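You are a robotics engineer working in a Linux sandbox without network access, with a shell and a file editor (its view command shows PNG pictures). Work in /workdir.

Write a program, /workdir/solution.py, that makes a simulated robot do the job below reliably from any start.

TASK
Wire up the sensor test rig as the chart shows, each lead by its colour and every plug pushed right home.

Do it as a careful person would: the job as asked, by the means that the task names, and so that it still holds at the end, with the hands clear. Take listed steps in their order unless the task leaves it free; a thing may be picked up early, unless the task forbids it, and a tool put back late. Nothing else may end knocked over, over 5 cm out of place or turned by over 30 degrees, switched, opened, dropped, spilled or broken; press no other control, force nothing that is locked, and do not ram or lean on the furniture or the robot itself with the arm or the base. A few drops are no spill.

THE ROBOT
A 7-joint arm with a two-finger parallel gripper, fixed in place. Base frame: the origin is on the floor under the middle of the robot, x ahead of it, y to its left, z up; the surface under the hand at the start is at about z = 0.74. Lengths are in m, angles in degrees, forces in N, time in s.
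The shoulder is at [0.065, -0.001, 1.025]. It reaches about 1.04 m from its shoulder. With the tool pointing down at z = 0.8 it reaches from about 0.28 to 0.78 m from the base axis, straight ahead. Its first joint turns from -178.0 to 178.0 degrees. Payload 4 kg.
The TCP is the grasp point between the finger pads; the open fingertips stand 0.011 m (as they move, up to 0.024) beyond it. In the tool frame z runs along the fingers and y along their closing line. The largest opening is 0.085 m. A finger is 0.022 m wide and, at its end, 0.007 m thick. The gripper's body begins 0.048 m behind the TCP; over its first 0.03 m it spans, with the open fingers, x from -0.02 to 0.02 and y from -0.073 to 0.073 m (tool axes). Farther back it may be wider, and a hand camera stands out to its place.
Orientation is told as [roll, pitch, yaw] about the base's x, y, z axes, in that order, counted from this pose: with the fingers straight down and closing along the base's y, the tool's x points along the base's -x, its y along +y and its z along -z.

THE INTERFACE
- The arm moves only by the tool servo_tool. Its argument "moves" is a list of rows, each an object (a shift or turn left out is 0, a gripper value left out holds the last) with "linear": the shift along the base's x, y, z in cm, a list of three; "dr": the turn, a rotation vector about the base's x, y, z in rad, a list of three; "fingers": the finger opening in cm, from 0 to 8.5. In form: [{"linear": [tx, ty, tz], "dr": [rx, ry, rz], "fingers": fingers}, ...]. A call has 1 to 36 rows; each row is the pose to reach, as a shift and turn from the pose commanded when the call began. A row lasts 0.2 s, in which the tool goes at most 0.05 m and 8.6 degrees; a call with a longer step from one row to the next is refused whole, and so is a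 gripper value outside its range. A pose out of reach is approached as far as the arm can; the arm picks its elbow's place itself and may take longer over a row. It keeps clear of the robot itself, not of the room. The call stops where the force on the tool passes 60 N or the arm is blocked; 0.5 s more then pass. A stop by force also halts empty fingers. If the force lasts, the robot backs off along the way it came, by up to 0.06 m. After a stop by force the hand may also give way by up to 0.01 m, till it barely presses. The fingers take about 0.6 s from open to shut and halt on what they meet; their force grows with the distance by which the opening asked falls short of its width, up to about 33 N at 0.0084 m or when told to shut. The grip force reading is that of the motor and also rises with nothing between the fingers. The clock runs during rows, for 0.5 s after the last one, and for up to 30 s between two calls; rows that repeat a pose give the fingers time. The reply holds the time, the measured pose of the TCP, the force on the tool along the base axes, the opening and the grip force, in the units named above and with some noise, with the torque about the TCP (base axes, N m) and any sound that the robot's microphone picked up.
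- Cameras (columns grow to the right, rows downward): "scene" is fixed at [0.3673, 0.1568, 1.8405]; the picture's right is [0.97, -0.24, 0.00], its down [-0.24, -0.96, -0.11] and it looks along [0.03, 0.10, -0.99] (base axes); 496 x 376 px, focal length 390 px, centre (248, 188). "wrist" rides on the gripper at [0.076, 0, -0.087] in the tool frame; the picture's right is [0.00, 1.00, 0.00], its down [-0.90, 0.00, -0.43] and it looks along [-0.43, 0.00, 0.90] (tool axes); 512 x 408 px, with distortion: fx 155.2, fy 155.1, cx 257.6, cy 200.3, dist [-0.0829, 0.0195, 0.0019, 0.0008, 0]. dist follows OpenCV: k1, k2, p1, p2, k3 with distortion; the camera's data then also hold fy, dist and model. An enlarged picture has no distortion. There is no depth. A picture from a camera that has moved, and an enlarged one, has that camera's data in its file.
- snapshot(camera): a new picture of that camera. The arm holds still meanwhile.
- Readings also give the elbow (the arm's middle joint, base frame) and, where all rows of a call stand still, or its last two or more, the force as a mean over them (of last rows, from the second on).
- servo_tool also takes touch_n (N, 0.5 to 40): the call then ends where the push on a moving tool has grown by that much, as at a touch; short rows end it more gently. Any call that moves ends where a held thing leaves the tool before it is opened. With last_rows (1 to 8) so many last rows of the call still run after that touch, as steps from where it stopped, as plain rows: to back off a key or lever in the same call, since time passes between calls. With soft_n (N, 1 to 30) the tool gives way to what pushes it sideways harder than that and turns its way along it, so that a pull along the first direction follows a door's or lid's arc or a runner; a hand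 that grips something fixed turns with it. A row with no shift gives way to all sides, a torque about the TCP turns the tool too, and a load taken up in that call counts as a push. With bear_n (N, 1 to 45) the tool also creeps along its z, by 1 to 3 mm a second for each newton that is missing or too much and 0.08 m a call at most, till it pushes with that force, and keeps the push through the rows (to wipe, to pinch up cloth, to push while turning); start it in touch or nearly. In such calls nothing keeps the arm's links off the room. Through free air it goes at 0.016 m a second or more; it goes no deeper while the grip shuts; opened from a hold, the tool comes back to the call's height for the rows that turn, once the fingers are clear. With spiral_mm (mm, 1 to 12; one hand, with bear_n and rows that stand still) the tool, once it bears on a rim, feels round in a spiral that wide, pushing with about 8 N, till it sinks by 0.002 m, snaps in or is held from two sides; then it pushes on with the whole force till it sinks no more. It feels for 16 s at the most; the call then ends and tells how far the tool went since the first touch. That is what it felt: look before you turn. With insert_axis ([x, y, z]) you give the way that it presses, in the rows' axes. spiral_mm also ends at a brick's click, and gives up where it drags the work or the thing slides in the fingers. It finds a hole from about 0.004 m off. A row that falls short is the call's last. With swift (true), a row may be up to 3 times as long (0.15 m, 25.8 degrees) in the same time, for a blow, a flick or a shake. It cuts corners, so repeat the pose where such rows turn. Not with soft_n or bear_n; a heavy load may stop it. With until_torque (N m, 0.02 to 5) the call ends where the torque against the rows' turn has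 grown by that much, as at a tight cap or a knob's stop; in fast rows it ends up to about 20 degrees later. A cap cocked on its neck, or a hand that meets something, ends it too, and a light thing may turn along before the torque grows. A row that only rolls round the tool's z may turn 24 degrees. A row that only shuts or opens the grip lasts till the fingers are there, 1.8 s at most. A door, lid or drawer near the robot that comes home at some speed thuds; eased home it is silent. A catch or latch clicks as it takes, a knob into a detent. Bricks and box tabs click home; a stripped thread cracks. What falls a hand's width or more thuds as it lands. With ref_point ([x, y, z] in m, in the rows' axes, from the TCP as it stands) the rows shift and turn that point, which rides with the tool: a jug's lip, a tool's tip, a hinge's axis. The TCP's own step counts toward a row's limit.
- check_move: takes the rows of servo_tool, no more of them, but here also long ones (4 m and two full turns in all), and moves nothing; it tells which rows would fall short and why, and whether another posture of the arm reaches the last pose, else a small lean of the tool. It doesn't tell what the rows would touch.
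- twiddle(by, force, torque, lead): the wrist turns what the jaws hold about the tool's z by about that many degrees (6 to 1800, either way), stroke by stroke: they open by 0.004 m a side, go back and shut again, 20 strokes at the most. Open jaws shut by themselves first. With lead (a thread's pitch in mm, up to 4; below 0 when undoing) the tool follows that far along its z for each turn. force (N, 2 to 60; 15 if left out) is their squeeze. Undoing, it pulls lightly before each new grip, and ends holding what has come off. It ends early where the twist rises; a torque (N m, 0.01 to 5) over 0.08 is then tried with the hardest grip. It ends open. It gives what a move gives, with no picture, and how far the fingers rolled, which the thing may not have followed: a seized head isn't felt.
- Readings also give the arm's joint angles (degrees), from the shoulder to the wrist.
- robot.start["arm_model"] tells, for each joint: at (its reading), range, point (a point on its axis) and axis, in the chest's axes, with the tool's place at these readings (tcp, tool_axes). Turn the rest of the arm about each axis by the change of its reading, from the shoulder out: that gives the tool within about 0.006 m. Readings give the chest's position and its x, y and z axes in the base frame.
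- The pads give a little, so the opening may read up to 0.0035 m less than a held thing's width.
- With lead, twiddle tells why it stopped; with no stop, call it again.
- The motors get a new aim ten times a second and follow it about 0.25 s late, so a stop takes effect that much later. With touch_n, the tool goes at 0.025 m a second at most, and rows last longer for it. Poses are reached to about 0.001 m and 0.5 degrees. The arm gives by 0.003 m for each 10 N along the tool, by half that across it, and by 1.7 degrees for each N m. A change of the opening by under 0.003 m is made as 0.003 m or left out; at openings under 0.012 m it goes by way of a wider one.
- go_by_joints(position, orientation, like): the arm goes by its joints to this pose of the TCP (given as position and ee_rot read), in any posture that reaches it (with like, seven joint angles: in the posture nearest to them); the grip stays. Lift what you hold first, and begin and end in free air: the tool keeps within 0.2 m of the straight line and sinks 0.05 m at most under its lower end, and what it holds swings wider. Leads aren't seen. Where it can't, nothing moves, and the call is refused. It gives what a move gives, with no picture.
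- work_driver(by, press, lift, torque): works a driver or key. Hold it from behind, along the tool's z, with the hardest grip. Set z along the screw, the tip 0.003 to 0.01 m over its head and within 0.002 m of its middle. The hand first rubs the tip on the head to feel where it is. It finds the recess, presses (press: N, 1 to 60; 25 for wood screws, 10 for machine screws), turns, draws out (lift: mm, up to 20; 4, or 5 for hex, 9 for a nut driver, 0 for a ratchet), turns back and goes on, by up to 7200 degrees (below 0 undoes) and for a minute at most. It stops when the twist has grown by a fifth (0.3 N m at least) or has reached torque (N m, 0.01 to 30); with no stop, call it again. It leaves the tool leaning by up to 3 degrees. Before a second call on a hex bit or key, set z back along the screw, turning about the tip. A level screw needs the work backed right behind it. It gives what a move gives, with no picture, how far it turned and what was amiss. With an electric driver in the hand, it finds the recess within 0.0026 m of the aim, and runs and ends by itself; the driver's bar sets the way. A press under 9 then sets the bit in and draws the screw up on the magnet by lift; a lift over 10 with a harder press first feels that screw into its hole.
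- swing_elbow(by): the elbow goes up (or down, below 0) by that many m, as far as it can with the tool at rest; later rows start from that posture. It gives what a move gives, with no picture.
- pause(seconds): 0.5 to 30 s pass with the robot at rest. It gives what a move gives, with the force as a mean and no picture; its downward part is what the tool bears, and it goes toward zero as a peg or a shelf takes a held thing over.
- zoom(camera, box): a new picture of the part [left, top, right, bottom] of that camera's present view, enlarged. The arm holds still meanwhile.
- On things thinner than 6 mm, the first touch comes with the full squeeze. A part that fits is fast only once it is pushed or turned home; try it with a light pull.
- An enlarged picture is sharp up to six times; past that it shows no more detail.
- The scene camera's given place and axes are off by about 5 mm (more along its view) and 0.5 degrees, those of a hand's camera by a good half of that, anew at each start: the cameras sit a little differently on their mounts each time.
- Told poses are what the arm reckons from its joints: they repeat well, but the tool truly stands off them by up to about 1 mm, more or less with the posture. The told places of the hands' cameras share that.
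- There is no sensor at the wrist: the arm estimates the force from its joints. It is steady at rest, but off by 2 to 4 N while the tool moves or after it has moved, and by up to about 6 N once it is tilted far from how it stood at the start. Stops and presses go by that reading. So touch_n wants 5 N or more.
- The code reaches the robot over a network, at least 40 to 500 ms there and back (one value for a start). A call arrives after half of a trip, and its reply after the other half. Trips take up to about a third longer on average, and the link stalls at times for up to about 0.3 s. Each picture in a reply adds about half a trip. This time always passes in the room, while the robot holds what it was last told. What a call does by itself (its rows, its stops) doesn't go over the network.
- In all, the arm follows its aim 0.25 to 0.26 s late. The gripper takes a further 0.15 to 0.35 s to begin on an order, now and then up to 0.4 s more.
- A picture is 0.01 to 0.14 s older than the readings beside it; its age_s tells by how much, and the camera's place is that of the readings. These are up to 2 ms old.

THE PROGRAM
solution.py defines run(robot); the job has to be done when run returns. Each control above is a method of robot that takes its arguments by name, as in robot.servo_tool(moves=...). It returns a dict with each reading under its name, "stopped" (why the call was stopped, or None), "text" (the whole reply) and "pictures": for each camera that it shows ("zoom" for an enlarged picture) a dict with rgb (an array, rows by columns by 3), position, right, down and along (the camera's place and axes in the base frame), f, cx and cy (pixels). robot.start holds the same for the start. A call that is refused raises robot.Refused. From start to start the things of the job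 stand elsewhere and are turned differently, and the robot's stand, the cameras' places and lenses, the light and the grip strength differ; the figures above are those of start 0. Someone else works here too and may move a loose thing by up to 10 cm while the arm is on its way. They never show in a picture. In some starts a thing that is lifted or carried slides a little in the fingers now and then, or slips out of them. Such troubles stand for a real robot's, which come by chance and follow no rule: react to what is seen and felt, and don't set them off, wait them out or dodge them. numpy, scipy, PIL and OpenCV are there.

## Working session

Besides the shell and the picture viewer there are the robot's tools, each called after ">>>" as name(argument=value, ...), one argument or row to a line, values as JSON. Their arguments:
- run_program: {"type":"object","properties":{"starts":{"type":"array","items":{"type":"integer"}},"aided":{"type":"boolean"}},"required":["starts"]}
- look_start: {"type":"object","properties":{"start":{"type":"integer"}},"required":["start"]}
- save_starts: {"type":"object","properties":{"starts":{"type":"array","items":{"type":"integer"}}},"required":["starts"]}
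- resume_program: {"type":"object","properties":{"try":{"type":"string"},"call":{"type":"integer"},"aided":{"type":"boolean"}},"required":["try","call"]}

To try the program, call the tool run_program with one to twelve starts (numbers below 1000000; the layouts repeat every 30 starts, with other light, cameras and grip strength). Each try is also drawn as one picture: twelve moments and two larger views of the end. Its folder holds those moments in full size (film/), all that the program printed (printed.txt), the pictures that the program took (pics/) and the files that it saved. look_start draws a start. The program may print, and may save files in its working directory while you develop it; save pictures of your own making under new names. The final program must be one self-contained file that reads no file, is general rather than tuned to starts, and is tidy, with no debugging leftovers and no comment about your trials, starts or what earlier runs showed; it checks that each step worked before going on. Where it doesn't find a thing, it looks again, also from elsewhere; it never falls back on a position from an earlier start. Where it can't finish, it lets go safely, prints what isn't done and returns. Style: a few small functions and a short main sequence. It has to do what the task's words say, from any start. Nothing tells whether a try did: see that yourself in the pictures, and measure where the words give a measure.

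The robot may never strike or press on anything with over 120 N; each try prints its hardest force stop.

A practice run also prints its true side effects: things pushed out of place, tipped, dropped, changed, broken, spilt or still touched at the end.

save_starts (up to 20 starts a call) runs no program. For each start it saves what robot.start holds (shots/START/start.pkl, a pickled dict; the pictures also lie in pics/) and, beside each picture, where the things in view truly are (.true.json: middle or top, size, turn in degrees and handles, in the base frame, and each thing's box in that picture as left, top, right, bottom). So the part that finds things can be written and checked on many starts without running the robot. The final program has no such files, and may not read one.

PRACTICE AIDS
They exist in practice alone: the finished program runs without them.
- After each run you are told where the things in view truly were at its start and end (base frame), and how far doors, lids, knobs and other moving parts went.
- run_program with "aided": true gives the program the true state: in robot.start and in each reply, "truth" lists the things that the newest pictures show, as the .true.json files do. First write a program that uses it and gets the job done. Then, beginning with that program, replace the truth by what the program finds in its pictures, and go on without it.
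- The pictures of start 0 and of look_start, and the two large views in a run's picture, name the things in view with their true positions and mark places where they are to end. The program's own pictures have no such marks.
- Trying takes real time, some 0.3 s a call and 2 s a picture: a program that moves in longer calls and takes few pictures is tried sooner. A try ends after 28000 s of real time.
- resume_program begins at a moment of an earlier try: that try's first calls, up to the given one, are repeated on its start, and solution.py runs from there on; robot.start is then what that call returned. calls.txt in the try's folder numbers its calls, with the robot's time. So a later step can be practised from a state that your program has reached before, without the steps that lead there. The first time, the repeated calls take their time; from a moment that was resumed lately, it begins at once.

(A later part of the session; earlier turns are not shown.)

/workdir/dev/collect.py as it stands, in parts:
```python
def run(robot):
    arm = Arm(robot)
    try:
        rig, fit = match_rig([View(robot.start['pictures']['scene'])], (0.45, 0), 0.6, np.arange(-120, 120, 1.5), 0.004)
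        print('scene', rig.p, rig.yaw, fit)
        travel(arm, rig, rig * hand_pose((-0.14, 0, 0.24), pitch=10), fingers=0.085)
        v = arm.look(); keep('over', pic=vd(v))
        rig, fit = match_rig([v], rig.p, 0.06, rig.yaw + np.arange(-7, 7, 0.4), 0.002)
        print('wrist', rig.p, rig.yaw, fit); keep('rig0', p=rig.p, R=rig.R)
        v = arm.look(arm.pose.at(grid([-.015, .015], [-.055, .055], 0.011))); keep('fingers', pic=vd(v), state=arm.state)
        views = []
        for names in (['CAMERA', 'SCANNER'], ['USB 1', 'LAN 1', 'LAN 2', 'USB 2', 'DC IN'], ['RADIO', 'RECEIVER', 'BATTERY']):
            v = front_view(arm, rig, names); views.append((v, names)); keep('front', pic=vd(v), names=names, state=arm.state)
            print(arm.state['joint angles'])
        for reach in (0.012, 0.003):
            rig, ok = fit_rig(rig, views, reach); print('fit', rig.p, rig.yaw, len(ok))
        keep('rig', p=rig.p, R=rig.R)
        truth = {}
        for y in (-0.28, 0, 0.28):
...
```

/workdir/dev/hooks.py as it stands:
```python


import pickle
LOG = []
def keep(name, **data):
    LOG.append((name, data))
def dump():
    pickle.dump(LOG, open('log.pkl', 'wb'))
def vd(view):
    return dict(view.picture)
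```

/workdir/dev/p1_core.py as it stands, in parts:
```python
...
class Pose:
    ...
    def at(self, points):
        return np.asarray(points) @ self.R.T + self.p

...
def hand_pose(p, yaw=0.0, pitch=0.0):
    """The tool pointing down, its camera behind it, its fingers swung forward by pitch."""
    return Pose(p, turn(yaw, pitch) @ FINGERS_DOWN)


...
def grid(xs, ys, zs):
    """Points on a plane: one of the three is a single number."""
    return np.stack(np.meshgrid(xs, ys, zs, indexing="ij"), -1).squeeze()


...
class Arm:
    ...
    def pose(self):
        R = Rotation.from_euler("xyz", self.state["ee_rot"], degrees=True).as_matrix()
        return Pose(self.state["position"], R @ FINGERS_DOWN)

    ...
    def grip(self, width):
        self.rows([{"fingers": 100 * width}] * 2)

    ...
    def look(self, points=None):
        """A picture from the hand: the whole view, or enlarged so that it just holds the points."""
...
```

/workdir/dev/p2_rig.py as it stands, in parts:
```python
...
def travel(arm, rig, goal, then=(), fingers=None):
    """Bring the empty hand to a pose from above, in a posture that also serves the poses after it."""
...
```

View /tmp/a.png

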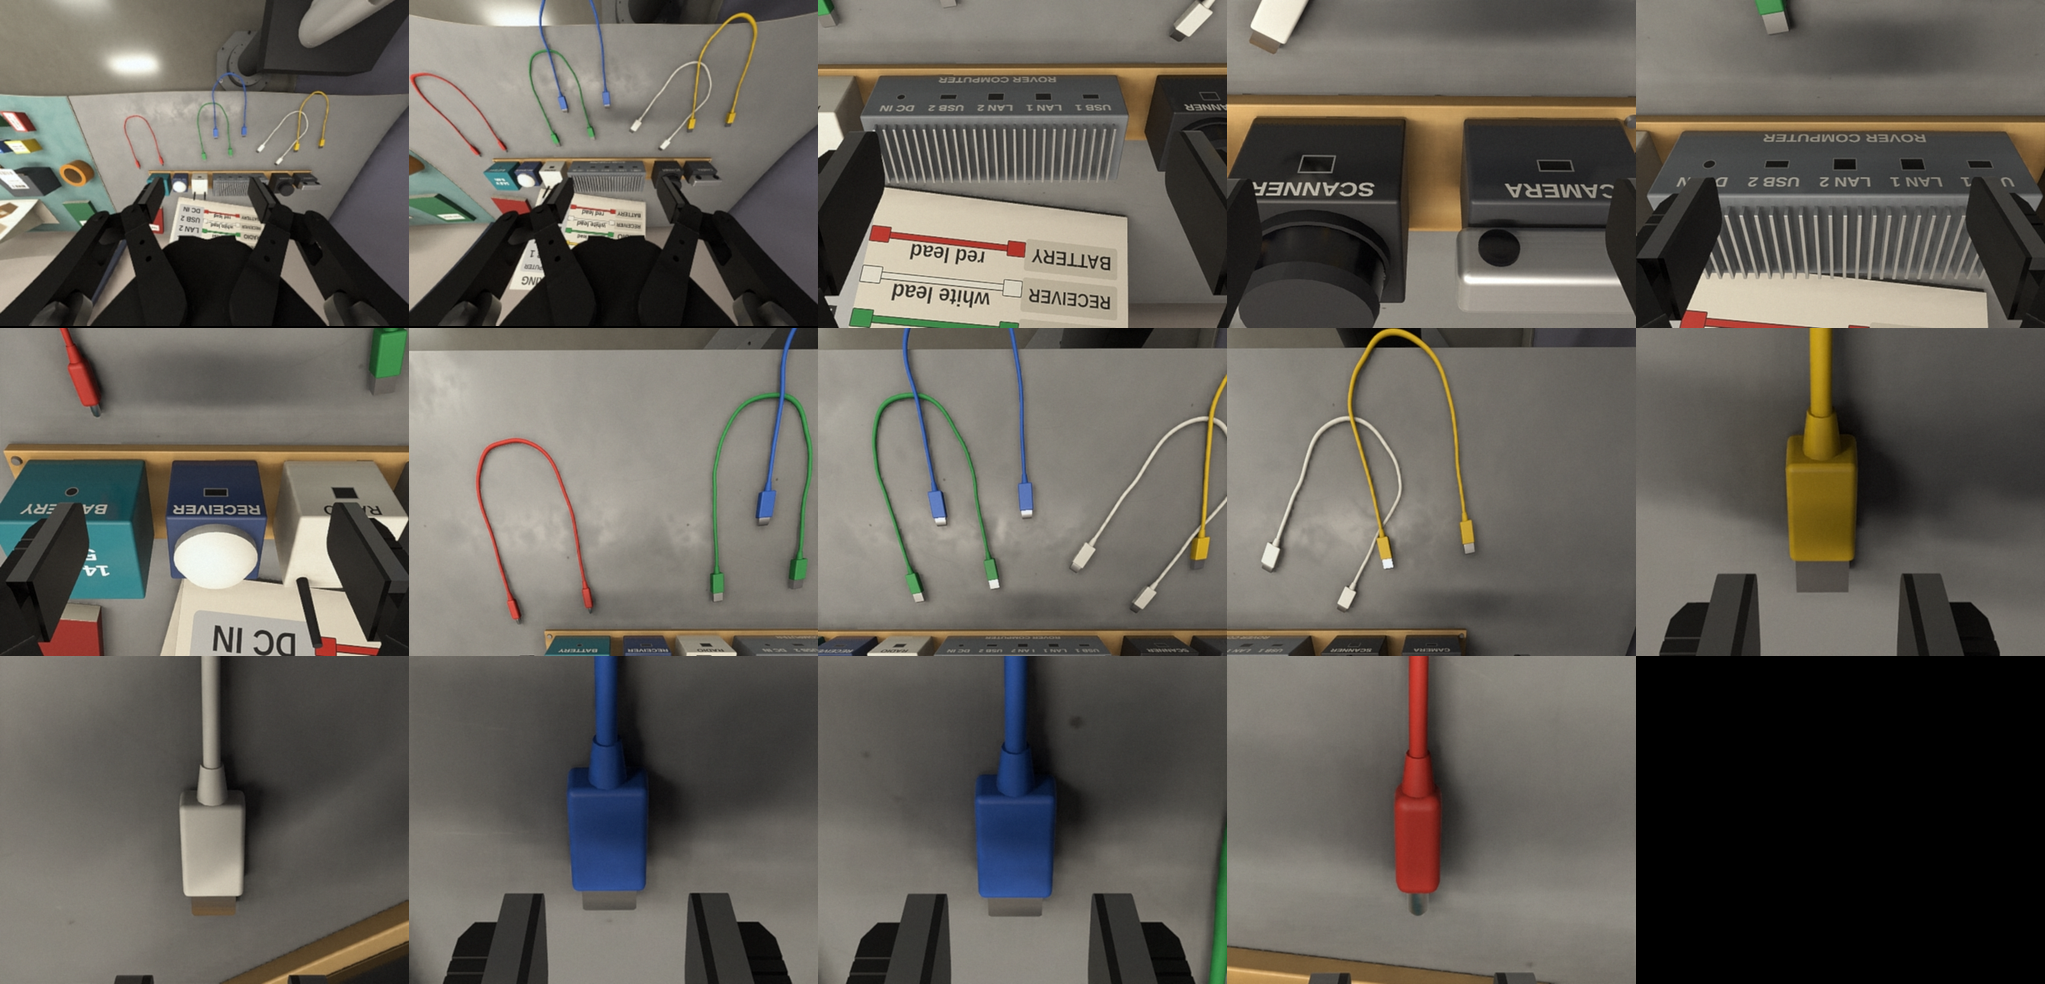

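```bash
cd /workdir/dev; python3 - <<'E'
s=open('collect.py').read()
s=s.replace("""        v = arm.look(arm.pose.at(grid([-.015, .015], [-.055, .055], 0.011))); keep('fingers', pic=vd(v), state=arm.state)
""","""        for pitch, w in ((-10, .085), (15, .085), (15, .04)):
            travel(arm, rig, rig * hand_pose((-0.16, 0.05, 0.10 if pitch < 0 else .05), pitch=pitch), fingers=w); arm.grip(w)
            v = arm.look(arm.pose.at(grid([-.015, .015], [-w / 2 - .012, w / 2 + .012], 0.011))); keep('fingers', pic=vd(v), state=arm.state)
""")
open('collect.py','w').write(s)
E
cat p1_core.py p2_rig.py hooks.py collect.py > ../solution.py
```

```text
(no output)
```

>>> run_program(
  starts=[0,1,2,3,4,5,7,8,10,13,15,19],
  aided=true,
)

```text
start 0: the program ran to its end; ended at 146 s after 56 calls; force stops 0; side effects: none; picture: runs/008_start0/film.png
truly, at the start (base frame, m): blue lead middle [0.509, 0.111, 0.743]; blue plug middle [0.502, 0.235, 0.744], turned -21.0 degrees; blue plug middle [0.598, 0.197, 0.744], turned -21.0 degrees; yellow lead middle [0.141, 0.551, 0.743]; yellow plug middle [0.222, 0.648, 0.746], turned -64.0 degrees; yellow plug middle [0.267, 0.554, 0.746], turned -64.0 degrees; green lead middle [0.37, 0.298, 0.743]; green plug middle [0.434, 0.414, 0.746], turned -60.0 degrees; green plug middle [0.486, 0.324, 0.746], turned -60.0 degrees; white lead middle [0.207, 0.362, 0.743]; white plug middle [0.292, 0.452, 0.744], turned -68.0 degrees; white plug middle [0.331, 0.356, 0.744], turned -68.0 degrees; red lead middle [0.694, 0.014, 0.743]; red plug middle [0.691, 0.138, 0.745], turned -23.0 degrees; red plug middle [0.786, 0.098, 0.745], turned -23.0 degrees
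truly, at the end (base frame, m): blue lead middle [0.509, 0.111, 0.743]; blue plug middle [0.502, 0.235, 0.744], turned -21.0 degrees; blue plug middle [0.598, 0.197, 0.744], turned -21.0 degrees; yellow lead middle [0.141, 0.551, 0.743]; yellow plug middle [0.222, 0.648, 0.746], turned -64.0 degrees; yellow plug middle [0.267, 0.554, 0.746], turned -64.0 degrees; green lead middle [0.37, 0.298, 0.743]; green plug middle [0.434, 0.414, 0.746], turned -60.0 degrees; green plug middle [0.486, 0.324, 0.746], turned -60.0 degrees; white lead middle [0.207, 0.362, 0.743]; white plug middle [0.292, 0.452, 0.744], turned -68.0 degrees; white plug middle [0.331, 0.356, 0.744], turned -68.0 degrees; red lead middle [0.694, 0.014, 0.743]; red plug middle [0.691, 0.138, 0.745], turned -23.0 degrees; red plug middle [0.786, 0.098, 0.745], turned -23.0 degrees; red log book middle [1.022, 0.293, 0.749], turned -53.0 degrees
scene [0.516 0.398 0.74 ] 45.00000000000001 12.757028
wrist [0.498 0.396 0.74 ] 44.40000000000001 13.629867
[62.9, 39.5, -8.1, 86.3, 14.7, 44.8, 146.3]
[24.6, 37.4, -26.1, 95.8, 24.1, 39.7, 163.1]
[17.8, 41.9, 4.6, 80.9, -12.1, 47.7, -142.8]
fit [0.50043447 0.3925204  0.74072452] 44.92553897645216 10
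fit [0.50047877 0.39254419 0.74070342] 44.92432604119253 10
[18.0, 48.9, 8.6, 47.9, -4.4, 87.1, -146.9]
[47.2, 36.2, 10.6, 72.7, -6.0, 75.7, -171.8]
[63.2, 44.5, -13.4, 57.9, 7.6, 81.8, 150.7]
yellow plug [81.6, 54.1, -0.6, 63.5, 15.4, 55.1, 115.7] [ 1.6 -0.2  1.7]
white plug [73.3, 39.5, 4.7, 105.6, 19.6, 25.9, 115.1] [0.3 0.1 1.6]
green plug [49.0, 38.9, -3.3, 97.7, 15.2, 30.3, 146.5] [ 1.9 -0.1  0.5]
blue plug [15.5, 39.0, -7.7, 107.1, -14.8, 24.8, -119.3] [0.5 0.3 0.4]
red plug [3.9, 51.9, -3.7, 69.1, -12.8, 52.5, -111.8] [ 0.9 -0.5  1.7]

start 1: the program ran to its end; ended at 138 s after 56 calls; force stops 0; side effects: none; picture: runs/008_start1/film.png
truly, at the start (base frame, m): blue lead middle [0.532, 0.064, 0.743]; blue plug middle [0.526, 0.188, 0.744], turned -22.0 degrees; blue plug middle [0.623, 0.149, 0.744], turned -22.0 degrees; yellow lead middle [0.297, 0.344, 0.743]; yellow plug middle [0.336, 0.464, 0.746], turned -42.0 degrees; yellow plug middle [0.413, 0.394, 0.746], turned -42.0 degrees; green lead middle [0.433, 0.236, 0.743]; green plug middle [0.497, 0.345, 0.746], turned -55.0 degrees; green plug middle [0.557, 0.26, 0.746], turned -55.0 degrees; white lead middle [0.316, 0.196, 0.742]; white plug middle [0.37, 0.308, 0.744], turned -50.0 degrees; white plug middle [0.436, 0.228, 0.745], turned -50.0 degrees; red lead middle [0.664, -0.026, 0.743]; red plug middle [0.704, 0.092, 0.745], turned -43.0 degrees; red plug middle [0.78, 0.021, 0.745], turned -43.0 degrees
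truly, at the end (base frame, m): blue lead middle [0.532, 0.064, 0.743]; blue plug middle [0.526, 0.188, 0.744], turned -22.0 degrees; blue plug middle [0.623, 0.149, 0.744], turned -22.0 degrees; yellow lead middle [0.297, 0.344, 0.743]; yellow plug middle [0.336, 0.464, 0.746], turned -42.0 degrees; yellow plug middle [0.413, 0.394, 0.746], turned -42.0 degrees; green lead middle [0.433, 0.236, 0.743]; green plug middle [0.497, 0.345, 0.746], turned -55.0 degrees; green plug middle [0.557, 0.26, 0.746], turned -55.0 degrees; white lead middle [0.316, 0.196, 0.742]; white plug middle [0.37, 0.308, 0.744], turned -50.0 degrees; white plug middle [0.436, 0.228, 0.745], turned -50.0 degrees; red lead middle [0.664, -0.026, 0.743]; red plug middle [0.704, 0.092, 0.745], turned -43.0 degrees; red plug middle [0.78, 0.021, 0.745], turned -43.0 degrees; parcel tape roll middle [1.025, -0.134, 0.764], turned 135.0 degrees
scene [0.536 0.354 0.74 ] 45.00000000000001 11.993465
wrist [0.54  0.354 0.74 ] 45.20000000000002 15.17976
[54.7, 37.1, -10.7, 91.9, 15.5, 41.1, 151.4]
[38.9, 35.1, 6.9, 94.7, -9.6, 39.2, -161.5]
[13.1, 46.1, 6.0, 72.4, -14.4, 52.7, -136.2]
fit [0.53561246 0.35849254 0.74274049] 44.98445902454254 10
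fit [0.53563479 0.35849062 0.74273393] 44.9917953712537 10
[13.8, 54.5, 8.7, 36.2, -4.7, 92.9, -143.5]
[41.0, 36.8, 8.7, 70.9, -4.5, 76.6, -167.6]
[57.8, 42.2, -14.7, 62.4, 8.2, 80.4, 154.2]
yellow plug [48.4, 41.9, -19.7, 103.3, 39.1, 26.5, 132.7] [-1.1  0.   1. ]
white plug [37.9, 33.1, -11.3, 123.4, 41.1, 12.1, 134.3] [-1.3  0.   0.4]
white plug [13.2, 34.7, -21.7, 122.3, 42.8, 13.5, 149.3] [-1.5 -0.1  1.8]
blue plug [8.2, 39.9, -8.4, 105.6, -15.6, 26.7, -113.1] [-1.   1.   1.1]
red plug [3.5, 52.4, 0.9, 74.2, -16.0, 43.5, -125.5] [-2.3  0.5  0.9]

start 2: the program ran to its end; ended at 139 s after 56 calls; force stops 0; side effects: none; picture: runs/008_start2/film.png
truly, at the start (base frame, m): blue lead middle [0.383, 0.146, 0.743]; blue plug middle [0.487, 0.215, 0.745], turned -80.0 degrees; blue plug middle [0.503, 0.11, 0.744], turned -82.0 degrees; yellow lead middle [0.15, 0.35, 0.742]; yellow plug middle [0.239, 0.44, 0.746], turned -69.0 degrees; yellow plug middle [0.276, 0.343, 0.746], turned -69.0 degrees; green lead middle [0.448, 0.176, 0.745]; green plug middle [0.467, 0.299, 0.746], turned -35.0 degrees; green plug middle [0.558, 0.244, 0.746], turned -35.0 degrees; white lead middle [0.415, 0.256, 0.743]; white plug middle [0.476, 0.364, 0.744], turned -54.0 degrees; white plug middle [0.537, 0.28, 0.744], turned -54.0 degrees; red lead middle [0.684, -0.03, 0.743]; red plug middle [0.761, 0.068, 0.745], turned -63.0 degrees; red plug middle [0.808, -0.025, 0.745], turned -63.0 degrees
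truly, at the end (base frame, m): blue lead middle [0.383, 0.146, 0.743]; blue plug middle [0.487, 0.215, 0.745], turned -80.0 degrees; blue plug middle [0.503, 0.11, 0.744], turned -82.0 degrees; yellow lead middle [0.15, 0.35, 0.742]; yellow plug middle [0.239, 0.44, 0.746], turned -69.0 degrees; yellow plug middle [0.276, 0.343, 0.746], turned -69.0 degrees; green lead middle [0.448, 0.176, 0.745]; green plug middle [0.467, 0.299, 0.746], turned -35.0 degrees; green plug middle [0.558, 0.244, 0.746], turned -35.0 degrees; white lead middle [0.415, 0.256, 0.743]; white plug middle [0.476, 0.364, 0.744], turned -54.0 degrees; white plug middle [0.537, 0.28, 0.744], turned -54.0 degrees; red lead middle [0.684, -0.03, 0.743]; red plug middle [0.761, 0.068, 0.745], turned -63.0 degrees; red plug middle [0.808, -0.025, 0.745], turned -63.0 degrees; red log book middle [1.092, 0.223, 0.749], turned -53.0 degrees
scene [0.596 0.314 0.74 ] 45.00000000000001 15.10593
wrist [0.564 0.33  0.74 ] 44.40000000000001 13.646821
[50.7, 36.5, -11.3, 93.2, 15.9, 40.1, 154.1]
[32.1, 35.8, 2.1, 93.1, -5.8, 39.6, -162.3]
[7.9, 48.3, 1.5, 67.5, -10.4, 55.2, -137.4]
fit [0.56857763 0.32479983 0.73889783] 44.96075112538174 10
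fit [0.56860783 0.3248046  0.73885356] 44.943680727774634 10
[9.1, 61.5, 7.8, 21.5, -4.6, 100.1, -141.1]
[34.9, 38.3, 5.9, 68.6, -2.3, 77.3, -164.4]
[52.5, 40.1, -15.6, 67.1, 8.8, 77.6, 158.1]
yellow plug [79.7, 37.2, 4.8, 110.4, 22.6, 25.7, 105.1] [-1.1  0.4  2.4]
white plug [35.1, 38.6, -10.6, 99.9, 17.7, 28.1, 158.4] [ 0.7 -0.1  2.1]
white plug [11.6, 41.7, -28.0, 99.4, 33.9, 31.3, 157.8] [0.8 0.3 0.8]
green plug [17.7, 42.4, -5.3, 98.2, -10.2, 27.7, -138.1] [0.5 1.5 1.5]
red plug [5.0, 55.2, 5.1, 61.6, -13.4, 50.5, -148.1] [-0.4 -0.3  2. ]

start 3: the program ran to its end; ended at 119 s after 54 calls; force stops 0; side effects: none; picture: runs/008_start3/film.png
truly, at the start (base frame, m): blue lead middle [0.312, -0.34, 0.743]; blue plug middle [0.431, -0.301, 0.744], turned -95.0 degrees; blue plug middle [0.418, -0.406, 0.744], turned -97.0 degrees; yellow lead middle [0.341, 0.109, 0.743]; yellow plug middle [0.457, 0.16, 0.746], turned -91.0 degrees; yellow plug middle [0.455, 0.056, 0.746], turned -91.0 degrees; green lead middle [0.362, -0.292, 0.744]; green plug middle [0.467, -0.248, 0.746], turned -81.0 degrees; green plug middle [0.483, -0.351, 0.746], turned -81.0 degrees; white lead middle [0.342, -0.016, 0.743]; white plug middle [0.464, 0.005, 0.744], turned -105.0 degrees; white plug middle [0.438, -0.095, 0.744], turned -105.0 degrees; red lead middle [0.335, -0.441, 0.745]; red plug middle [0.416, -0.329, 0.748], turned -55.0 degrees; red plug middle [0.452, -0.448, 0.745], turned -60.0 degrees
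truly, at the end (base frame, m): blue lead middle [0.312, -0.34, 0.743]; blue plug middle [0.431, -0.301, 0.744], turned -95.0 degrees; blue plug middle [0.418, -0.406, 0.744], turned -97.0 degrees; yellow lead middle [0.341, 0.109, 0.743]; green lead middle [0.362, -0.292, 0.744]; green plug middle [0.467, -0.248, 0.746], turned -81.0 degrees; green plug middle [0.483, -0.351, 0.746], turned -81.0 degrees; white lead middle [0.342, -0.016, 0.743]; red lead middle [0.335, -0.441, 0.745]; red plug middle [0.416, -0.329, 0.748], turned -55.0 degrees; red plug middle [0.452, -0.448, 0.745], turned -60.0 degrees; wiring chart middle [0.816, -0.217, 0.873], turned -84.0 degrees
scene [ 0.54  -0.194  0.74 ] -0.0 16.440699
wrist [ 0.538 -0.174  0.74 ] 0.2000000000000064 14.650501
[-0.6, 24.3, -12.6, 116.6, 16.1, 28.8, 156.5]
[-25.8, 27.1, 0.1, 110.4, -10.2, 32.2, -146.0]
[-49.6, 42.9, -1.6, 78.9, -10.0, 50.6, -125.5]
fit [ 0.53689565 -0.17769727  0.74090059] 0.08827617555507228 10
fit [ 0.536861   -0.17770138  0.74095927] 0.08763996352639265 10
[-44.5, 49.4, 6.3, 46.7, -2.0, 87.1, -130.7]
[-20.6, 26.0, 2.6, 89.8, 0.6, 67.7, -157.1]
[0.0, 24.6, -19.0, 94.3, 7.3, 66.0, 159.5]
yellow plug [25.1, 32.2, -3.0, 123.3, 37.0, 14.5, 116.4] [ 0.9 -0.1  1.4]
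white plug [5.9, 30.5, 1.6, 129.0, 32.6, 7.6, 128.5] [0.8 0.3 0.1]
green plug [-43.7, 36.9, -6.6, 111.7, -18.7, 22.8, -115.7] [1.4 0.5 1.3]
red plug [-60.9, 42.0, -12.2, 99.9, -11.2, 38.5, -84.3] [0.5 0.4 0.4]
blue plug [-56.5, 42.2, -1.8, 98.7, -19.9, 30.7, -115.3] [1.2 0.1 0.1]

start 4: the program ran to its end; ended at 147 s after 56 calls; force stops 0; side effects: none; picture: runs/008_start4/film.png
truly, at the start (base frame, m): blue lead middle [0.606, 0.066, 0.744]; blue plug middle [0.597, 0.189, 0.744], turned -20.0 degrees; blue plug middle [0.694, 0.153, 0.744], turned -20.0 degrees; yellow lead middle [0.321, 0.426, 0.743]; yellow plug middle [0.384, 0.523, 0.746], turned -48.0 degrees; yellow plug middle [0.453, 0.446, 0.746], turned -48.0 degrees; green lead middle [0.473, 0.192, 0.743]; green plug middle [0.514, 0.311, 0.746], turned -43.0 degrees; green plug middle [0.59, 0.24, 0.746], turned -43.0 degrees; white lead middle [0.317, 0.317, 0.743]; white plug middle [0.412, 0.398, 0.744], turned -74.0 degrees; white plug middle [0.44, 0.298, 0.744], turned -74.0 degrees; red lead middle [0.606, -0.035, 0.742]; red plug middle [0.607, 0.09, 0.745], turned -25.0 degrees; red plug middle [0.701, 0.045, 0.745], turned -26.0 degrees
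truly, at the end (base frame, m): blue lead middle [0.606, 0.066, 0.744]; blue plug middle [0.597, 0.189, 0.744], turned -20.0 degrees; blue plug middle [0.694, 0.153, 0.744], turned -20.0 degrees; yellow lead middle [0.321, 0.426, 0.743]; yellow plug middle [0.384, 0.523, 0.746], turned -48.0 degrees; yellow plug middle [0.453, 0.446, 0.746], turned -48.0 degrees; green lead middle [0.473, 0.192, 0.743]; green plug middle [0.514, 0.311, 0.746], turned -43.0 degrees; green plug middle [0.59, 0.24, 0.746], turned -43.0 degrees; white lead middle [0.317, 0.317, 0.743]; white plug middle [0.412, 0.398, 0.744], turned -74.0 degrees; white plug middle [0.44, 0.298, 0.744], turned -74.0 degrees; red lead middle [0.606, -0.035, 0.742]; red plug middle [0.607, 0.09, 0.745], turned -25.0 degrees; red plug middle [0.701, 0.045, 0.745], turned -26.0 degrees; wiring chart middle [0.832, 0.492, 0.873], turned -31.0 degrees
scene [0.612 0.358 0.74 ] 45.00000000000001 13.021642
wrist [0.608 0.356 0.74 ] 44.800000000000004 15.751097
[48.4, 41.6, -11.9, 82.8, 14.9, 45.4, 158.9]
[31.7, 41.4, 2.3, 81.7, -6.3, 45.4, -161.2]
[9.4, 55.4, 0.5, 52.4, -8.3, 62.6, -141.0]
fit [0.60963025 0.36029378 0.740064  ] 45.0234676304482 10
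fit [0.60967489 0.36034017 0.74003517] 45.0226554805656 10
[10.9, 64.0, 6.1, 15.6, -3.7, 103.4, -144.0]
[34.4, 46.5, 4.8, 52.8, -2.3, 85.0, -165.5]
[53.2, 47.7, -14.1, 51.8, 9.3, 85.2, 161.0]
yellow plug [50.8, 45.8, -17.7, 85.1, 28.7, 39.5, 139.8] [ 1.5 -1.1  0.1]
white plug [49.7, 41.0, -6.8, 102.4, 29.6, 28.0, 116.3] [0.9 1.2 0.7]
green plug [31.9, 41.0, -0.2, 101.2, -10.0, 23.8, -156.4] [ 0.8 -0.4  1. ]
blue plug [6.5, 46.1, -9.1, 90.8, -10.6, 35.6, -114.2] [0.9 0.1 0.6]
blue plug [3.6, 55.7, -6.7, 67.4, -10.2, 50.8, -111.0] [ 1.3 -0.6  0.2]

start 5: the program ran to its end; ended at 142 s after 54 calls; force stops 0; side effects: none; picture: runs/008_start5/film.png
truly, at the start (base frame, m): blue lead middle [0.252, -0.232, 0.743]; blue plug middle [0.361, -0.171, 0.744], turned -86.0 degrees; blue plug middle [0.368, -0.275, 0.744], turned -85.0 degrees; yellow lead middle [0.297, 0.078, 0.744]; yellow plug middle [0.402, 0.149, 0.746], turned -79.0 degrees; yellow plug middle [0.42, 0.047, 0.746], turned -82.0 degrees; green lead middle [0.341, -0.286, 0.743]; green plug middle [0.445, -0.215, 0.746], turned -80.0 degrees; green plug middle [0.463, -0.318, 0.746], turned -80.0 degrees; white lead middle [0.358, 0.007, 0.743]; white plug middle [0.481, -0.009, 0.744], turned -122.0 degrees; white plug middle [0.426, -0.097, 0.744], turned -122.0 degrees; red lead middle [0.377, -0.56, 0.743]; red plug middle [0.481, -0.491, 0.745], turned -81.0 degrees; red plug middle [0.497, -0.594, 0.745], turned -81.0 degrees
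truly, at the end (base frame, m): blue lead middle [0.252, -0.232, 0.743]; blue plug middle [0.361, -0.171, 0.744], turned -86.0 degrees; blue plug middle [0.368, -0.275, 0.744], turned -85.0 degrees; yellow lead middle [0.297, 0.078, 0.744]; yellow plug middle [0.402, 0.149, 0.746], turned -79.0 degrees; yellow plug middle [0.42, 0.047, 0.746], turned -82.0 degrees; green lead middle [0.341, -0.286, 0.743]; green plug middle [0.445, -0.215, 0.746], turned -80.0 degrees; green plug middle [0.463, -0.318, 0.746], turned -80.0 degrees; white lead middle [0.358, 0.007, 0.743]; white plug middle [0.481, -0.009, 0.744], turned -122.0 degrees; white plug middle [0.426, -0.097, 0.744], turned -122.0 degrees; red lead middle [0.377, -0.56, 0.743]; red plug middle [0.481, -0.491, 0.745], turned -81.0 degrees; red plug middle [0.497, -0.594, 0.745], turned -81.0 degrees; red log book middle [0.83, -0.615, 0.749], turned -98.0 degrees
scene [ 0.544 -0.15   0.74 ] -0.0 10.523254
wrist [ 0.528 -0.174  0.74 ] -0.19999999999999396 15.07417
[-1.7, 23.6, -13.6, 118.1, 16.5, 28.0, 155.7]
[-27.0, 26.0, -0.8, 112.3, -9.9, 31.1, -146.0]
[-49.7, 41.8, -0.3, 81.3, -11.4, 49.6, -123.8]
fit [ 0.53425844 -0.17356717  0.73548473] 0.11472942174260126 10
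fit [ 0.53423578 -0.17356077  0.7354371 ] 0.08812699780879323 10
[-44.0, 48.2, 6.3, 50.2, -1.7, 84.3, -131.3]
[-20.5, 26.0, 2.6, 91.3, 0.3, 66.5, -157.2]
[0.3, 24.9, -19.2, 94.9, 7.5, 65.3, 158.9]
yellow plug [29.5, 28.0, 2.8, 134.8, 45.6, 4.0, 118.6] [-0.1  0.6  0.9]
white plug [3.1, 28.2, -3.6, 122.1, 31.7, 21.0, 113.0] [ 1.4 -0.7  2. ]
blue plug [-51.6, 29.2, -16.3, 136.7, -26.9, 4.5, -111.2] [ 0.3 -0.4  0. ]
blue plug [-58.9, 33.3, -9.8, 122.6, -23.9, 17.4, -101.7] [-0.5 -0.3 -0.2]
red plug [-57.0, 52.4, -1.2, 67.8, -15.8, 54.5, -105.7] [-0.6  0.1 -0.2]

start 7: the program ran to its end; ended at 159 s after 56 calls; force stops 0; side effects: none; picture: runs/008_start7/film.png
truly, at the start (base frame, m): blue lead middle [0.436, 0.139, 0.743]; blue plug middle [0.514, 0.246, 0.744], turned -64.0 degrees; blue plug middle [0.55, 0.145, 0.744], turned -49.0 degrees; yellow lead middle [0.205, 0.368, 0.743]; yellow plug middle [0.269, 0.476, 0.746], turned -55.0 degrees; yellow plug middle [0.329, 0.391, 0.746], turned -55.0 degrees; green lead middle [0.415, 0.146, 0.744]; green plug middle [0.469, 0.259, 0.746], turned -50.0 degrees; green plug middle [0.537, 0.18, 0.746], turned -51.0 degrees; white lead middle [0.298, 0.274, 0.743]; white plug middle [0.379, 0.369, 0.744], turned -65.0 degrees; white plug middle [0.423, 0.274, 0.744], turned -65.0 degrees; red lead middle [0.678, -0.087, 0.743]; red plug middle [0.644, 0.033, 0.745], turned -9.0 degrees; red plug middle [0.747, 0.017, 0.745], turned -9.0 degrees
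truly, at the end (base frame, m): blue lead middle [0.436, 0.139, 0.743]; blue plug middle [0.514, 0.246, 0.744], turned -64.0 degrees; blue plug middle [0.55, 0.145, 0.744], turned -49.0 degrees; yellow lead middle [0.205, 0.368, 0.743]; yellow plug middle [0.269, 0.476, 0.746], turned -55.0 degrees; yellow plug middle [0.329, 0.391, 0.746], turned -55.0 degrees; green lead middle [0.415, 0.146, 0.744]; green plug middle [0.469, 0.259, 0.746], turned -50.0 degrees; green plug middle [0.537, 0.18, 0.746], turned -51.0 degrees; white lead middle [0.298, 0.274, 0.743]; white plug middle [0.379, 0.369, 0.744], turned -65.0 degrees; white plug middle [0.423, 0.274, 0.744], turned -65.0 degrees; red lead middle [0.678, -0.087, 0.743]; red plug middle [0.644, 0.033, 0.745], turned -9.0 degrees; red plug middle [0.747, 0.017, 0.745], turned -9.0 degrees; red log book middle [1.057, 0.187, 0.749], turned -53.0 degrees
scene [0.548 0.286 0.74 ] 45.00000000000001 12.303252
wrist [0.536 0.288 0.74 ] 45.20000000000002 14.435944
[49.1, 31.3, -12.5, 103.7, 16.5, 35.2, 153.5]
[27.7, 31.2, 0.6, 102.2, -7.1, 35.6, -156.8]
[2.3, 44.8, -2.3, 75.2, -8.2, 51.5, -134.1]
fit [0.53941283 0.28973111 0.73684488] 45.05471556442067 10
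fit [0.53938177 0.28971133 0.73689117] 45.04219900989091 10
[6.7, 52.7, 4.7, 40.5, -1.3, 89.6, -138.4]
[31.7, 32.7, 2.9, 79.3, -0.5, 72.0, -164.1]
[50.9, 34.3, -17.3, 78.5, 8.6, 72.3, 156.3]
yellow plug [69.0, 36.3, -4.5, 103.5, 23.9, 30.5, 123.1] [ 1.7 -0.8  0.5]
white plug [51.6, 33.0, -3.3, 111.2, 22.6, 24.1, 131.4] [ 2.6  0.5 -0.3]
green plug [15.0, 38.1, -22.7, 113.7, 37.8, 19.2, 153.8] [1.6 0.8 0.5]
green plug [15.7, 37.9, -2.1, 108.9, -12.5, 20.0, -146.7] [1.8 0.6 0.4]
red plug [-13.8, 52.3, -16.1, 77.6, -2.9, 49.9, -93.2] [1.4 1.2 0.8]

start 8: the program ran to its end; ended at 148 s after 56 calls; force stops 0; side effects: none; picture: runs/008_start8/film.png
truly, at the start (base frame, m): blue lead middle [0.421, 0.171, 0.745]; blue plug middle [0.428, 0.301, 0.744], turned -24.0 degrees; blue plug middle [0.524, 0.236, 0.745], turned -26.0 degrees; yellow lead middle [0.225, 0.289, 0.743]; yellow plug middle [0.195, 0.411, 0.746], turned -11.0 degrees; yellow plug middle [0.297, 0.392, 0.746], turned -10.0 degrees; green lead middle [0.356, 0.215, 0.743]; green plug middle [0.407, 0.33, 0.746], turned -46.0 degrees; green plug middle [0.477, 0.252, 0.746], turned -48.0 degrees; white lead middle [0.3, 0.36, 0.743]; white plug middle [0.327, 0.481, 0.744], turned -38.0 degrees; white plug middle [0.41, 0.418, 0.744], turned -38.0 degrees; red lead middle [0.524, 0.13, 0.743]; red plug middle [0.607, 0.222, 0.745], turned -67.0 degrees; red plug middle [0.649, 0.127, 0.745], turned -66.0 degrees
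truly, at the end (base frame, m): blue lead middle [0.421, 0.171, 0.745]; blue plug middle [0.428, 0.301, 0.744], turned -24.0 degrees; blue plug middle [0.524, 0.236, 0.745], turned -26.0 degrees; yellow lead middle [0.225, 0.289, 0.743]; yellow plug middle [0.195, 0.411, 0.746], turned -11.0 degrees; yellow plug middle [0.297, 0.392, 0.746], turned -10.0 degrees; green lead middle [0.356, 0.215, 0.743]; green plug middle [0.407, 0.33, 0.746], turned -46.0 degrees; green plug middle [0.477, 0.252, 0.746], turned -48.0 degrees; white lead middle [0.3, 0.36, 0.743]; white plug middle [0.327, 0.481, 0.744], turned -38.0 degrees; white plug middle [0.41, 0.418, 0.744], turned -38.0 degrees; red lead middle [0.524, 0.13, 0.743]; red plug middle [0.607, 0.222, 0.745], turned -67.0 degrees; red plug middle [0.649, 0.127, 0.745], turned -66.0 degrees; wiring chart middle [0.721, 0.49, 0.873], turned -45.0 degrees
scene [0.528 0.398 0.74 ] 45.00000000000001 16.03309
wrist [0.5   0.394 0.74 ] 44.40000000000001 14.932591
[62.6, 39.1, -8.2, 87.0, 14.6, 44.1, 146.5]
[22.7, 38.1, -29.1, 95.3, 27.4, 41.2, 160.6]
[16.9, 41.9, 3.6, 80.8, -11.5, 47.4, -143.1]
fit [0.50042347 0.39221829 0.74097484] 44.81422371962888 10
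fit [0.50043092 0.39220486 0.7409888 ] 44.82374437166005 10
[18.4, 48.6, 9.5, 48.5, -5.0, 86.6, -146.7]
[47.5, 36.2, 11.3, 72.6, -6.4, 75.7, -171.6]
[63.6, 44.5, -12.9, 57.8, 7.5, 82.0, 150.3]
yellow plug [55.1, 33.7, -19.6, 123.9, 41.1, 12.1, 149.4] [-0.6  0.4  1.9]
yellow plug [47.3, 34.6, -9.3, 118.6, -6.4, 13.7, -148.5] [ 1.2 -1.   1.8]
green plug [52.5, 35.3, 12.7, 116.4, -29.0, 15.9, -151.8] [ 0.2 -1.8  1.8]
green plug [37.1, 35.9, 11.3, 114.4, -32.9, 18.4, -136.4] [-0.2 -0.2  0.6]
red plug [38.1, 43.1, 26.2, 93.3, -32.5, 35.2, -152.8] [ 1.  -2.2  1.8]

start 10: the program crashed; ended at 22 s after 7 calls; force stops 0; side effects: none; picture: runs/008_start10/film.png
truly, at the start (base frame, m): blue lead middle [0.376, -0.317, 0.743]; blue plug middle [0.486, -0.258, 0.744], turned -87.0 degrees; blue plug middle [0.492, -0.362, 0.744], turned -87.0 degrees; yellow lead middle [0.339, 0.126, 0.743]; yellow plug middle [0.403, 0.235, 0.746], turned -55.0 degrees; yellow plug middle [0.463, 0.15, 0.746], turned -55.0 degrees; green lead middle [0.373, -0.142, 0.744]; green plug middle [0.479, -0.075, 0.746], turned -82.0 degrees; green plug middle [0.495, -0.178, 0.746], turned -82.0 degrees; white lead middle [0.364, -0.056, 0.743]; white plug middle [0.486, -0.03, 0.744], turned -103.0 degrees; white plug middle [0.462, -0.132, 0.744], turned -103.0 degrees; red lead middle [0.263, -0.325, 0.743]; red plug middle [0.383, -0.29, 0.746], turned -97.0 degrees; red plug middle [0.368, -0.392, 0.745], turned -98.0 degrees
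truly, at the end (base frame, m): blue lead middle [0.376, -0.317, 0.743]; blue plug middle [0.486, -0.258, 0.744], turned -87.0 degrees; blue plug middle [0.492, -0.362, 0.744], turned -87.0 degrees; yellow lead middle [0.339, 0.126, 0.743]; yellow plug middle [0.403, 0.235, 0.746], turned -55.0 degrees; yellow plug middle [0.463, 0.15, 0.746], turned -55.0 degrees; green lead middle [0.373, -0.142, 0.744]; green plug middle [0.479, -0.075, 0.746], turned -82.0 degrees; green plug middle [0.495, -0.178, 0.746], turned -82.0 degrees; white lead middle [0.364, -0.056, 0.743]; white plug middle [0.486, -0.03, 0.744], turned -103.0 degrees; white plug middle [0.462, -0.132, 0.744], turned -103.0 degrees; red lead middle [0.263, -0.325, 0.743]; red plug middle [0.383, -0.29, 0.746], turned -97.0 degrees; red plug middle [0.368, -0.392, 0.745], turned -98.0 degrees; wiring chart middle [0.821, -0.065, 0.873], turned -86.0 degrees
scene [ 0.54  -0.138  0.74 ] -0.0 16.446114
wrist [ 0.532 -0.128  0.74 ] -0.19999999999999396 13.569946
Traceback (most recent call last):
  File "solution.py", line 411, in run
    travel(arm, rig, rig * hand_pose((-0.16, 0.05, 0.10 if pitch < 0 else .05), pitch=pitch), fingers=w); arm.grip(w)
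    ~~~~~~^^^^^^^^^^^^^^^^^^^^^^^^^^^^^^^^^^^^^^^^^^^^^^^^^^^^^^^^^^^^^^^^^^^^^^^^^^^^^^^^^^^^^^^^^^^^^^
  File "solution.py", line 362, in travel
    raise Trouble("out of the arm's reach")
<run_path>.Trouble: out of the arm's reach

start 13: the program ran to its end; ended at 145 s after 56 calls; force stops 0; side effects: none; picture: runs/008_start13/film.png
truly, at the start (base frame, m): blue lead middle [0.464, -0.001, 0.744]; blue plug middle [0.466, 0.121, 0.745], turned -28.0 degrees; blue plug middle [0.561, 0.08, 0.744], turned -26.0 degrees; yellow lead middle [0.234, 0.354, 0.743]; yellow plug middle [0.329, 0.437, 0.746], turned -73.0 degrees; yellow plug middle [0.359, 0.338, 0.746], turned -73.0 degrees; green lead middle [0.438, 0.095, 0.743]; green plug middle [0.486, 0.208, 0.746], turned -50.0 degrees; green plug middle [0.557, 0.14, 0.746], turned -43.0 degrees; white lead middle [0.464, 0.144, 0.743]; white plug middle [0.467, 0.27, 0.744], turned -31.0 degrees; white plug middle [0.561, 0.219, 0.744], turned -23.0 degrees; red lead middle [0.593, -0.017, 0.743]; red plug middle [0.65, 0.094, 0.745], turned -52.0 degrees; red plug middle [0.714, 0.012, 0.745], turned -52.0 degrees; wiring chart middle [0.686, 0.482, 0.873], turned -33.0 degrees
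truly, at the end (base frame, m): blue lead middle [0.464, -0.001, 0.744]; blue plug middle [0.466, 0.121, 0.745], turned -28.0 degrees; blue plug middle [0.561, 0.08, 0.744], turned -26.0 degrees; yellow lead middle [0.234, 0.354, 0.743]; yellow plug middle [0.329, 0.437, 0.746], turned -73.0 degrees; yellow plug middle [0.359, 0.338, 0.746], turned -73.0 degrees; green lead middle [0.438, 0.095, 0.743]; green plug middle [0.486, 0.208, 0.746], turned -50.0 degrees; green plug middle [0.557, 0.14, 0.746], turned -43.0 degrees; white lead middle [0.464, 0.144, 0.743]; white plug middle [0.467, 0.27, 0.744], turned -31.0 degrees; white plug middle [0.561, 0.219, 0.744], turned -23.0 degrees; red lead middle [0.593, -0.017, 0.743]; red plug middle [0.65, 0.094, 0.745], turned -52.0 degrees; red plug middle [0.714, 0.012, 0.745], turned -52.0 degrees; wiring chart middle [0.686, 0.482, 0.873], turned -33.0 degrees
scene [0.584 0.25  0.74 ] 45.00000000000001 17.57831
wrist [0.566 0.254 0.74 ] 44.40000000000001 14.155325
[42.4, 30.6, -13.8, 105.3, 16.1, 34.1, 158.3]
[21.8, 32.6, -0.5, 99.5, -7.4, 37.2, -152.3]
[-1.6, 47.7, -3.1, 68.8, -7.7, 55.0, -131.9]
fit [0.56835315 0.25059053 0.74176112] 44.90777440382259 10
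fit [0.56835432 0.25058906 0.74172428] 44.90664982772066 10
[2.6, 59.4, 4.3, 25.8, -0.9, 97.7, -135.7]
[25.9, 33.2, 2.2, 77.5, 0.3, 73.0, -159.4]
[44.9, 32.0, -18.4, 81.8, 8.9, 71.7, 161.0]
yellow plug [64.9, 36.2, -0.7, 103.1, 21.8, 32.2, 114.2] [ 1.3 -1.7 -0.8]
white plug [23.3, 33.3, -7.5, 111.2, -8.5, 22.8, -142.4] [ 0.7 -0.5 -0.5]
white plug [9.0, 40.5, -11.9, 96.1, -6.8, 34.4, -125.3] [1.2 0.6 1.6]
green plug [5.1, 39.4, -7.3, 105.7, -11.4, 23.5, -133.1] [-0.2 -1.   1. ]
red plug [3.4, 43.4, -1.9, 87.9, -11.6, 36.9, -138.1] [-0.1 -0.6 -1. ]

start 15: the program ran to its end; ended at 106 s after 52 calls; force stops 0; side effects: none; picture: runs/008_start15/film.png
truly, at the start (base frame, m): blue lead middle [0.425, 0.048, 0.744]; blue plug middle [0.484, 0.157, 0.744], turned -50.0 degrees; blue plug middle [0.546, 0.075, 0.744], turned -54.0 degrees; yellow lead middle [0.154, 0.29, 0.743]; yellow plug middle [0.235, 0.387, 0.746], turned -64.0 degrees; yellow plug middle [0.28, 0.293, 0.746], turned -64.0 degrees; green lead middle [0.458, 0.114, 0.743]; green plug middle [0.52, 0.224, 0.746], turned -53.0 degrees; green plug middle [0.582, 0.14, 0.746], turned -54.0 degrees; white lead middle [0.327, 0.2, 0.743]; white plug middle [0.387, 0.309, 0.744], turned -53.0 degrees; white plug middle [0.449, 0.226, 0.744], turned -53.0 degrees; red lead middle [0.811, -0.121, 0.743]; red plug middle [0.785, 0.001, 0.745], turned -13.0 degrees; red plug middle [0.887, -0.022, 0.745], turned -13.0 degrees
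truly, at the end (base frame, m): blue lead middle [0.425, 0.048, 0.744]; blue plug middle [0.484, 0.157, 0.744], turned -50.0 degrees; blue plug middle [0.546, 0.075, 0.744], turned -54.0 degrees; yellow lead middle [0.154, 0.29, 0.743]; yellow plug middle [0.235, 0.387, 0.746], turned -64.0 degrees; yellow plug middle [0.28, 0.293, 0.746], turned -64.0 degrees; green lead middle [0.458, 0.114, 0.743]; green plug middle [0.52, 0.224, 0.746], turned -53.0 degrees; green plug middle [0.582, 0.14, 0.746], turned -54.0 degrees; white lead middle [0.327, 0.2, 0.743]; white plug middle [0.387, 0.309, 0.744], turned -53.0 degrees; white plug middle [0.449, 0.226, 0.744], turned -53.0 degrees; red lead middle [0.811, -0.121, 0.743]; red plug middle [0.785, 0.001, 0.745], turned -13.0 degrees; red plug middle [0.887, -0.022, 0.745], turned -13.0 degrees; red log book middle [1.092, 0.152, 0.749], turned -53.0 degrees
scene [0.58  0.246 0.74 ] 45.00000000000001 12.5183115
wrist [0.574 0.254 0.74 ] 45.20000000000002 14.357608
[70.2, 31.3, 27.7, 106.0, -23.5, 35.7, -164.5]
[39.7, 35.2, 27.4, 98.8, -31.5, 42.4, -131.0]
[12.3, 50.8, 26.1, 65.9, -33.4, 62.3, -116.2]
fit [0.57177461 0.25801856 0.73837043] 44.99725072552561 10
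fit [0.57173853 0.25794911 0.73840543] 44.99610478473776 10
[8.8, 60.8, 32.0, 25.5, -24.4, 99.3, -129.9]
[44.4, 36.7, 34.3, 77.0, -18.2, 75.7, -144.8]
[45.4, 32.9, -18.0, 80.7, 8.9, 71.5, 161.4]
yellow plug [81.4, 33.0, 9.5, 121.5, 21.1, 16.8, 112.3] [ 1.7  0.1 -0.9]
white plug [42.9, 33.6, -3.1, 121.1, 21.1, 11.5, 151.6] [ 0.6 -0.5 -1.2]
green plug [25.8, 37.6, 2.6, 109.2, -15.1, 19.5, -153.0] [ 0.8  0.2 -0.8]
green plug [12.8, 40.2, 2.3, 102.5, -18.4, 24.8, -139.5] [ 0.6 -0.9 -1.6]
red plug [-7.5, 70.8, -3.8, 26.6, -11.6, 81.0, -95.1] [ 0.3  0.1 -1. ]

start 19: the program ran to its end; ended at 145 s after 56 calls; force stops 0; side effects: none; picture: runs/008_start19/film.png
truly, at the start (base frame, m): blue lead middle [0.426, -0.005, 0.741]; blue plug middle [0.42, 0.117, 0.746], turned -24.0 degrees; blue plug middle [0.517, 0.08, 0.744], turned -22.0 degrees; yellow lead middle [0.293, 0.309, 0.743]; yellow plug middle [0.361, 0.415, 0.746], turned -57.0 degrees; yellow plug middle [0.418, 0.328, 0.746], turned -57.0 degrees; green lead middle [0.426, 0.117, 0.744]; green plug middle [0.47, 0.236, 0.746], turned -45.0 degrees; green plug middle [0.543, 0.162, 0.746], turned -45.0 degrees; white lead middle [0.374, 0.102, 0.745]; white plug middle [0.383, 0.227, 0.744], turned -28.0 degrees; white plug middle [0.473, 0.176, 0.744], turned -30.0 degrees; red lead middle [0.586, -0.084, 0.743]; red plug middle [0.551, 0.036, 0.745], turned -8.0 degrees; red plug middle [0.654, 0.021, 0.745], turned -8.0 degrees; wiring chart middle [0.733, 0.506, 0.873], turned -52.0 degrees
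truly, at the end (base frame, m): blue lead middle [0.426, -0.005, 0.741]; blue plug middle [0.42, 0.117, 0.746], turned -24.0 degrees; blue plug middle [0.517, 0.08, 0.744], turned -22.0 degrees; yellow lead middle [0.293, 0.309, 0.743]; yellow plug middle [0.361, 0.415, 0.746], turned -57.0 degrees; green lead middle [0.426, 0.117, 0.744]; green plug middle [0.543, 0.162, 0.746], turned -45.0 degrees; white lead middle [0.374, 0.102, 0.745]; white plug middle [0.383, 0.227, 0.744], turned -28.0 degrees; white plug middle [0.473, 0.176, 0.744], turned -30.0 degrees; red lead middle [0.586, -0.084, 0.743]; red plug middle [0.551, 0.036, 0.745], turned -8.0 degrees; red plug middle [0.654, 0.021, 0.745], turned -8.0 degrees
scene [0.54  0.254 0.74 ] 45.00000000000001 16.823946
wrist [0.542 0.284 0.74 ] 45.20000000000002 16.17189
[48.1, 31.1, -12.6, 104.2, 16.8, 34.6, 154.0]
[26.1, 31.6, -0.4, 101.6, -6.7, 35.5, -155.9]
[2.2, 45.3, -2.0, 73.8, -8.0, 52.2, -133.9]
fit [0.5376964  0.2898143  0.74343036] 45.0675313804286 10
fit [0.53767835 0.28980731 0.74347911] 45.072450815772186 10
[6.8, 52.1, 4.8, 40.8, -1.4, 90.0, -138.6]
[31.7, 32.1, 2.9, 79.1, -0.5, 72.8, -164.0]
[50.8, 33.9, -18.0, 78.1, 8.7, 73.2, 155.9]
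yellow plug [54.5, 34.9, -5.1, 106.5, 21.2, 26.7, 136.9] [-1.6  0.6  0.5]
white plug [19.9, 31.0, -11.1, 129.3, -17.6, 7.9, -129.6] [0.4 0.2 1.1]
white plug [8.5, 35.2, -9.2, 117.6, -18.1, 17.8, -118.9] [-0.6  0.4  0.7]
green plug [11.3, 38.2, -3.1, 108.0, -16.4, 21.7, -133.9] [0.  1.6 0.4]
red plug [-14.8, 43.1, -13.8, 98.7, -9.1, 38.5, -86.2] [-0.3  0.4  0.5]
```

```bash
cd /workdir; grep -E '^(fit|wrist|Trace|.*Error)' runs/008*/printed.txt | cut -c1-300
```

```text
runs/008_start0/printed.txt:wrist [0.498 0.396 0.74 ] 44.40000000000001 13.629867
runs/008_start0/printed.txt:fit [0.50043447 0.3925204  0.74072452] 44.92553897645216 10
runs/008_start0/printed.txt:fit [0.50047877 0.39254419 0.74070342] 44.92432604119253 10
runs/008_start1/printed.txt:wrist [0.54  0.354 0.74 ] 45.20000000000002 15.17976
runs/008_start1/printed.txt:fit [0.53561246 0.35849254 0.74274049] 44.98445902454254 10
runs/008_start1/printed.txt:fit [0.53563479 0.35849062 0.74273393] 44.9917953712537 10
runs/008_start10/printed.txt:wrist [ 0.532 -0.128  0.74 ] -0.19999999999999396 13.569946
runs/008_start10/printed.txt:Traceback (most recent call last):
runs/008_start13/printed.txt:wrist [0.566 0.254 0.74 ] 44.40000000000001 14.155325
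runs/008_start13/printed.txt:fit [0.56835315 0.25059053 0.74176112] 44.90777440382259 10
runs/008_start13/printed.txt:fit [0.56835432 0.25058906 0.74172428] 44.90664982772066 10
runs/008_start15/printed.txt:wrist [0.574 0.254 0.74 ] 45.20000000000002 14.357608
runs/008_start15/printed.txt:fit [0.57177461 0.25801856 0.73837043] 44.99725072552561 10
runs/008_start15/printed.txt:fit [0.57173853 0.25794911 0.73840543] 44.99610478473776 10
runs/008_start19/printed.txt:wrist [0.542 0.284 0.74 ] 45.20000000000002 16.17189
runs/008_start19/printed.txt:fit [0.5376964  0.2898143  0.74343036] 45.0675313804286 10
runs/008_start19/printed.txt:fit [0.53767835 0.28980731 0.74347911] 45.072450815772186 10
runs/008_start2/printed.txt:wrist [0.564 0.33  0.74 ] 44.40000000000001 13.646821
runs/008_start2/printed.txt:fit [0.56857763 0.32479983 0.73889783] 44.96075112538174 10
runs/008_start2/printed.txt:fit [0.56860783 0.3248046  0.73885356] 44.943680727774634 10
runs/008_start3/printed.txt:wrist [ 0.538 -0.174  0.74 ] 0.2000000000000064 14.650501
runs/008_start3/printed.txt:fit [ 0.53689565 -0.17769727  0.74090059] 0.08827617555507228 10
runs/008_start3/printed.txt:fit [ 0.536861   -0.17770138  0.74095927] 0.08763996352639265 10
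runs/008_start4/printed.txt:wrist [0.608 0.356 0.74 ] 44.800000000000004 15.751097
runs/008_start4/printed.txt:fit [0.60963025 0.36029378 0.740064  ] 45.0234676304482 10
runs/008_start4/printed.txt:fit [0.60967489 0.36034017 0.74003517] 45.0226554805656 10
runs/008_start5/printed.txt:wrist [ 0.528 -0.174  0.74 ] -0.19999999999999396 15.07417
runs/008_start5/printed.txt:fit [ 0.53425844 -0.17356717  0.73548473] 0.11472942174260126 10
runs/008_start5/printed.txt:fit [ 0.53423578 -0.17356077  0.7354371 ] 0.08812699780879323 10
runs/008_start7/printed.txt:wrist [0.536 0.288 0.74 ] 45.20000000000002 14.435944
runs/008_start7/printed.txt:fit [0.53941283 0.28973111 0.73684488] 45.05471556442067 10
runs/008_start7/printed.txt:fit [0.53938177 0.28971133 0.73689117] 45.04219900989091 10
runs/008_start8/printed.txt:wrist [0.5   0.394 0.74 ] 44.40000000000001 14.932591
runs/008_start8/printed.txt:fit [0.50042347 0.39221829 0.74097484] 44.81422371962888 10
runs/008_start8/printed.txt:fit [0.50043092 0.39220486 0.7409888 ] 44.82374437166005 10
```

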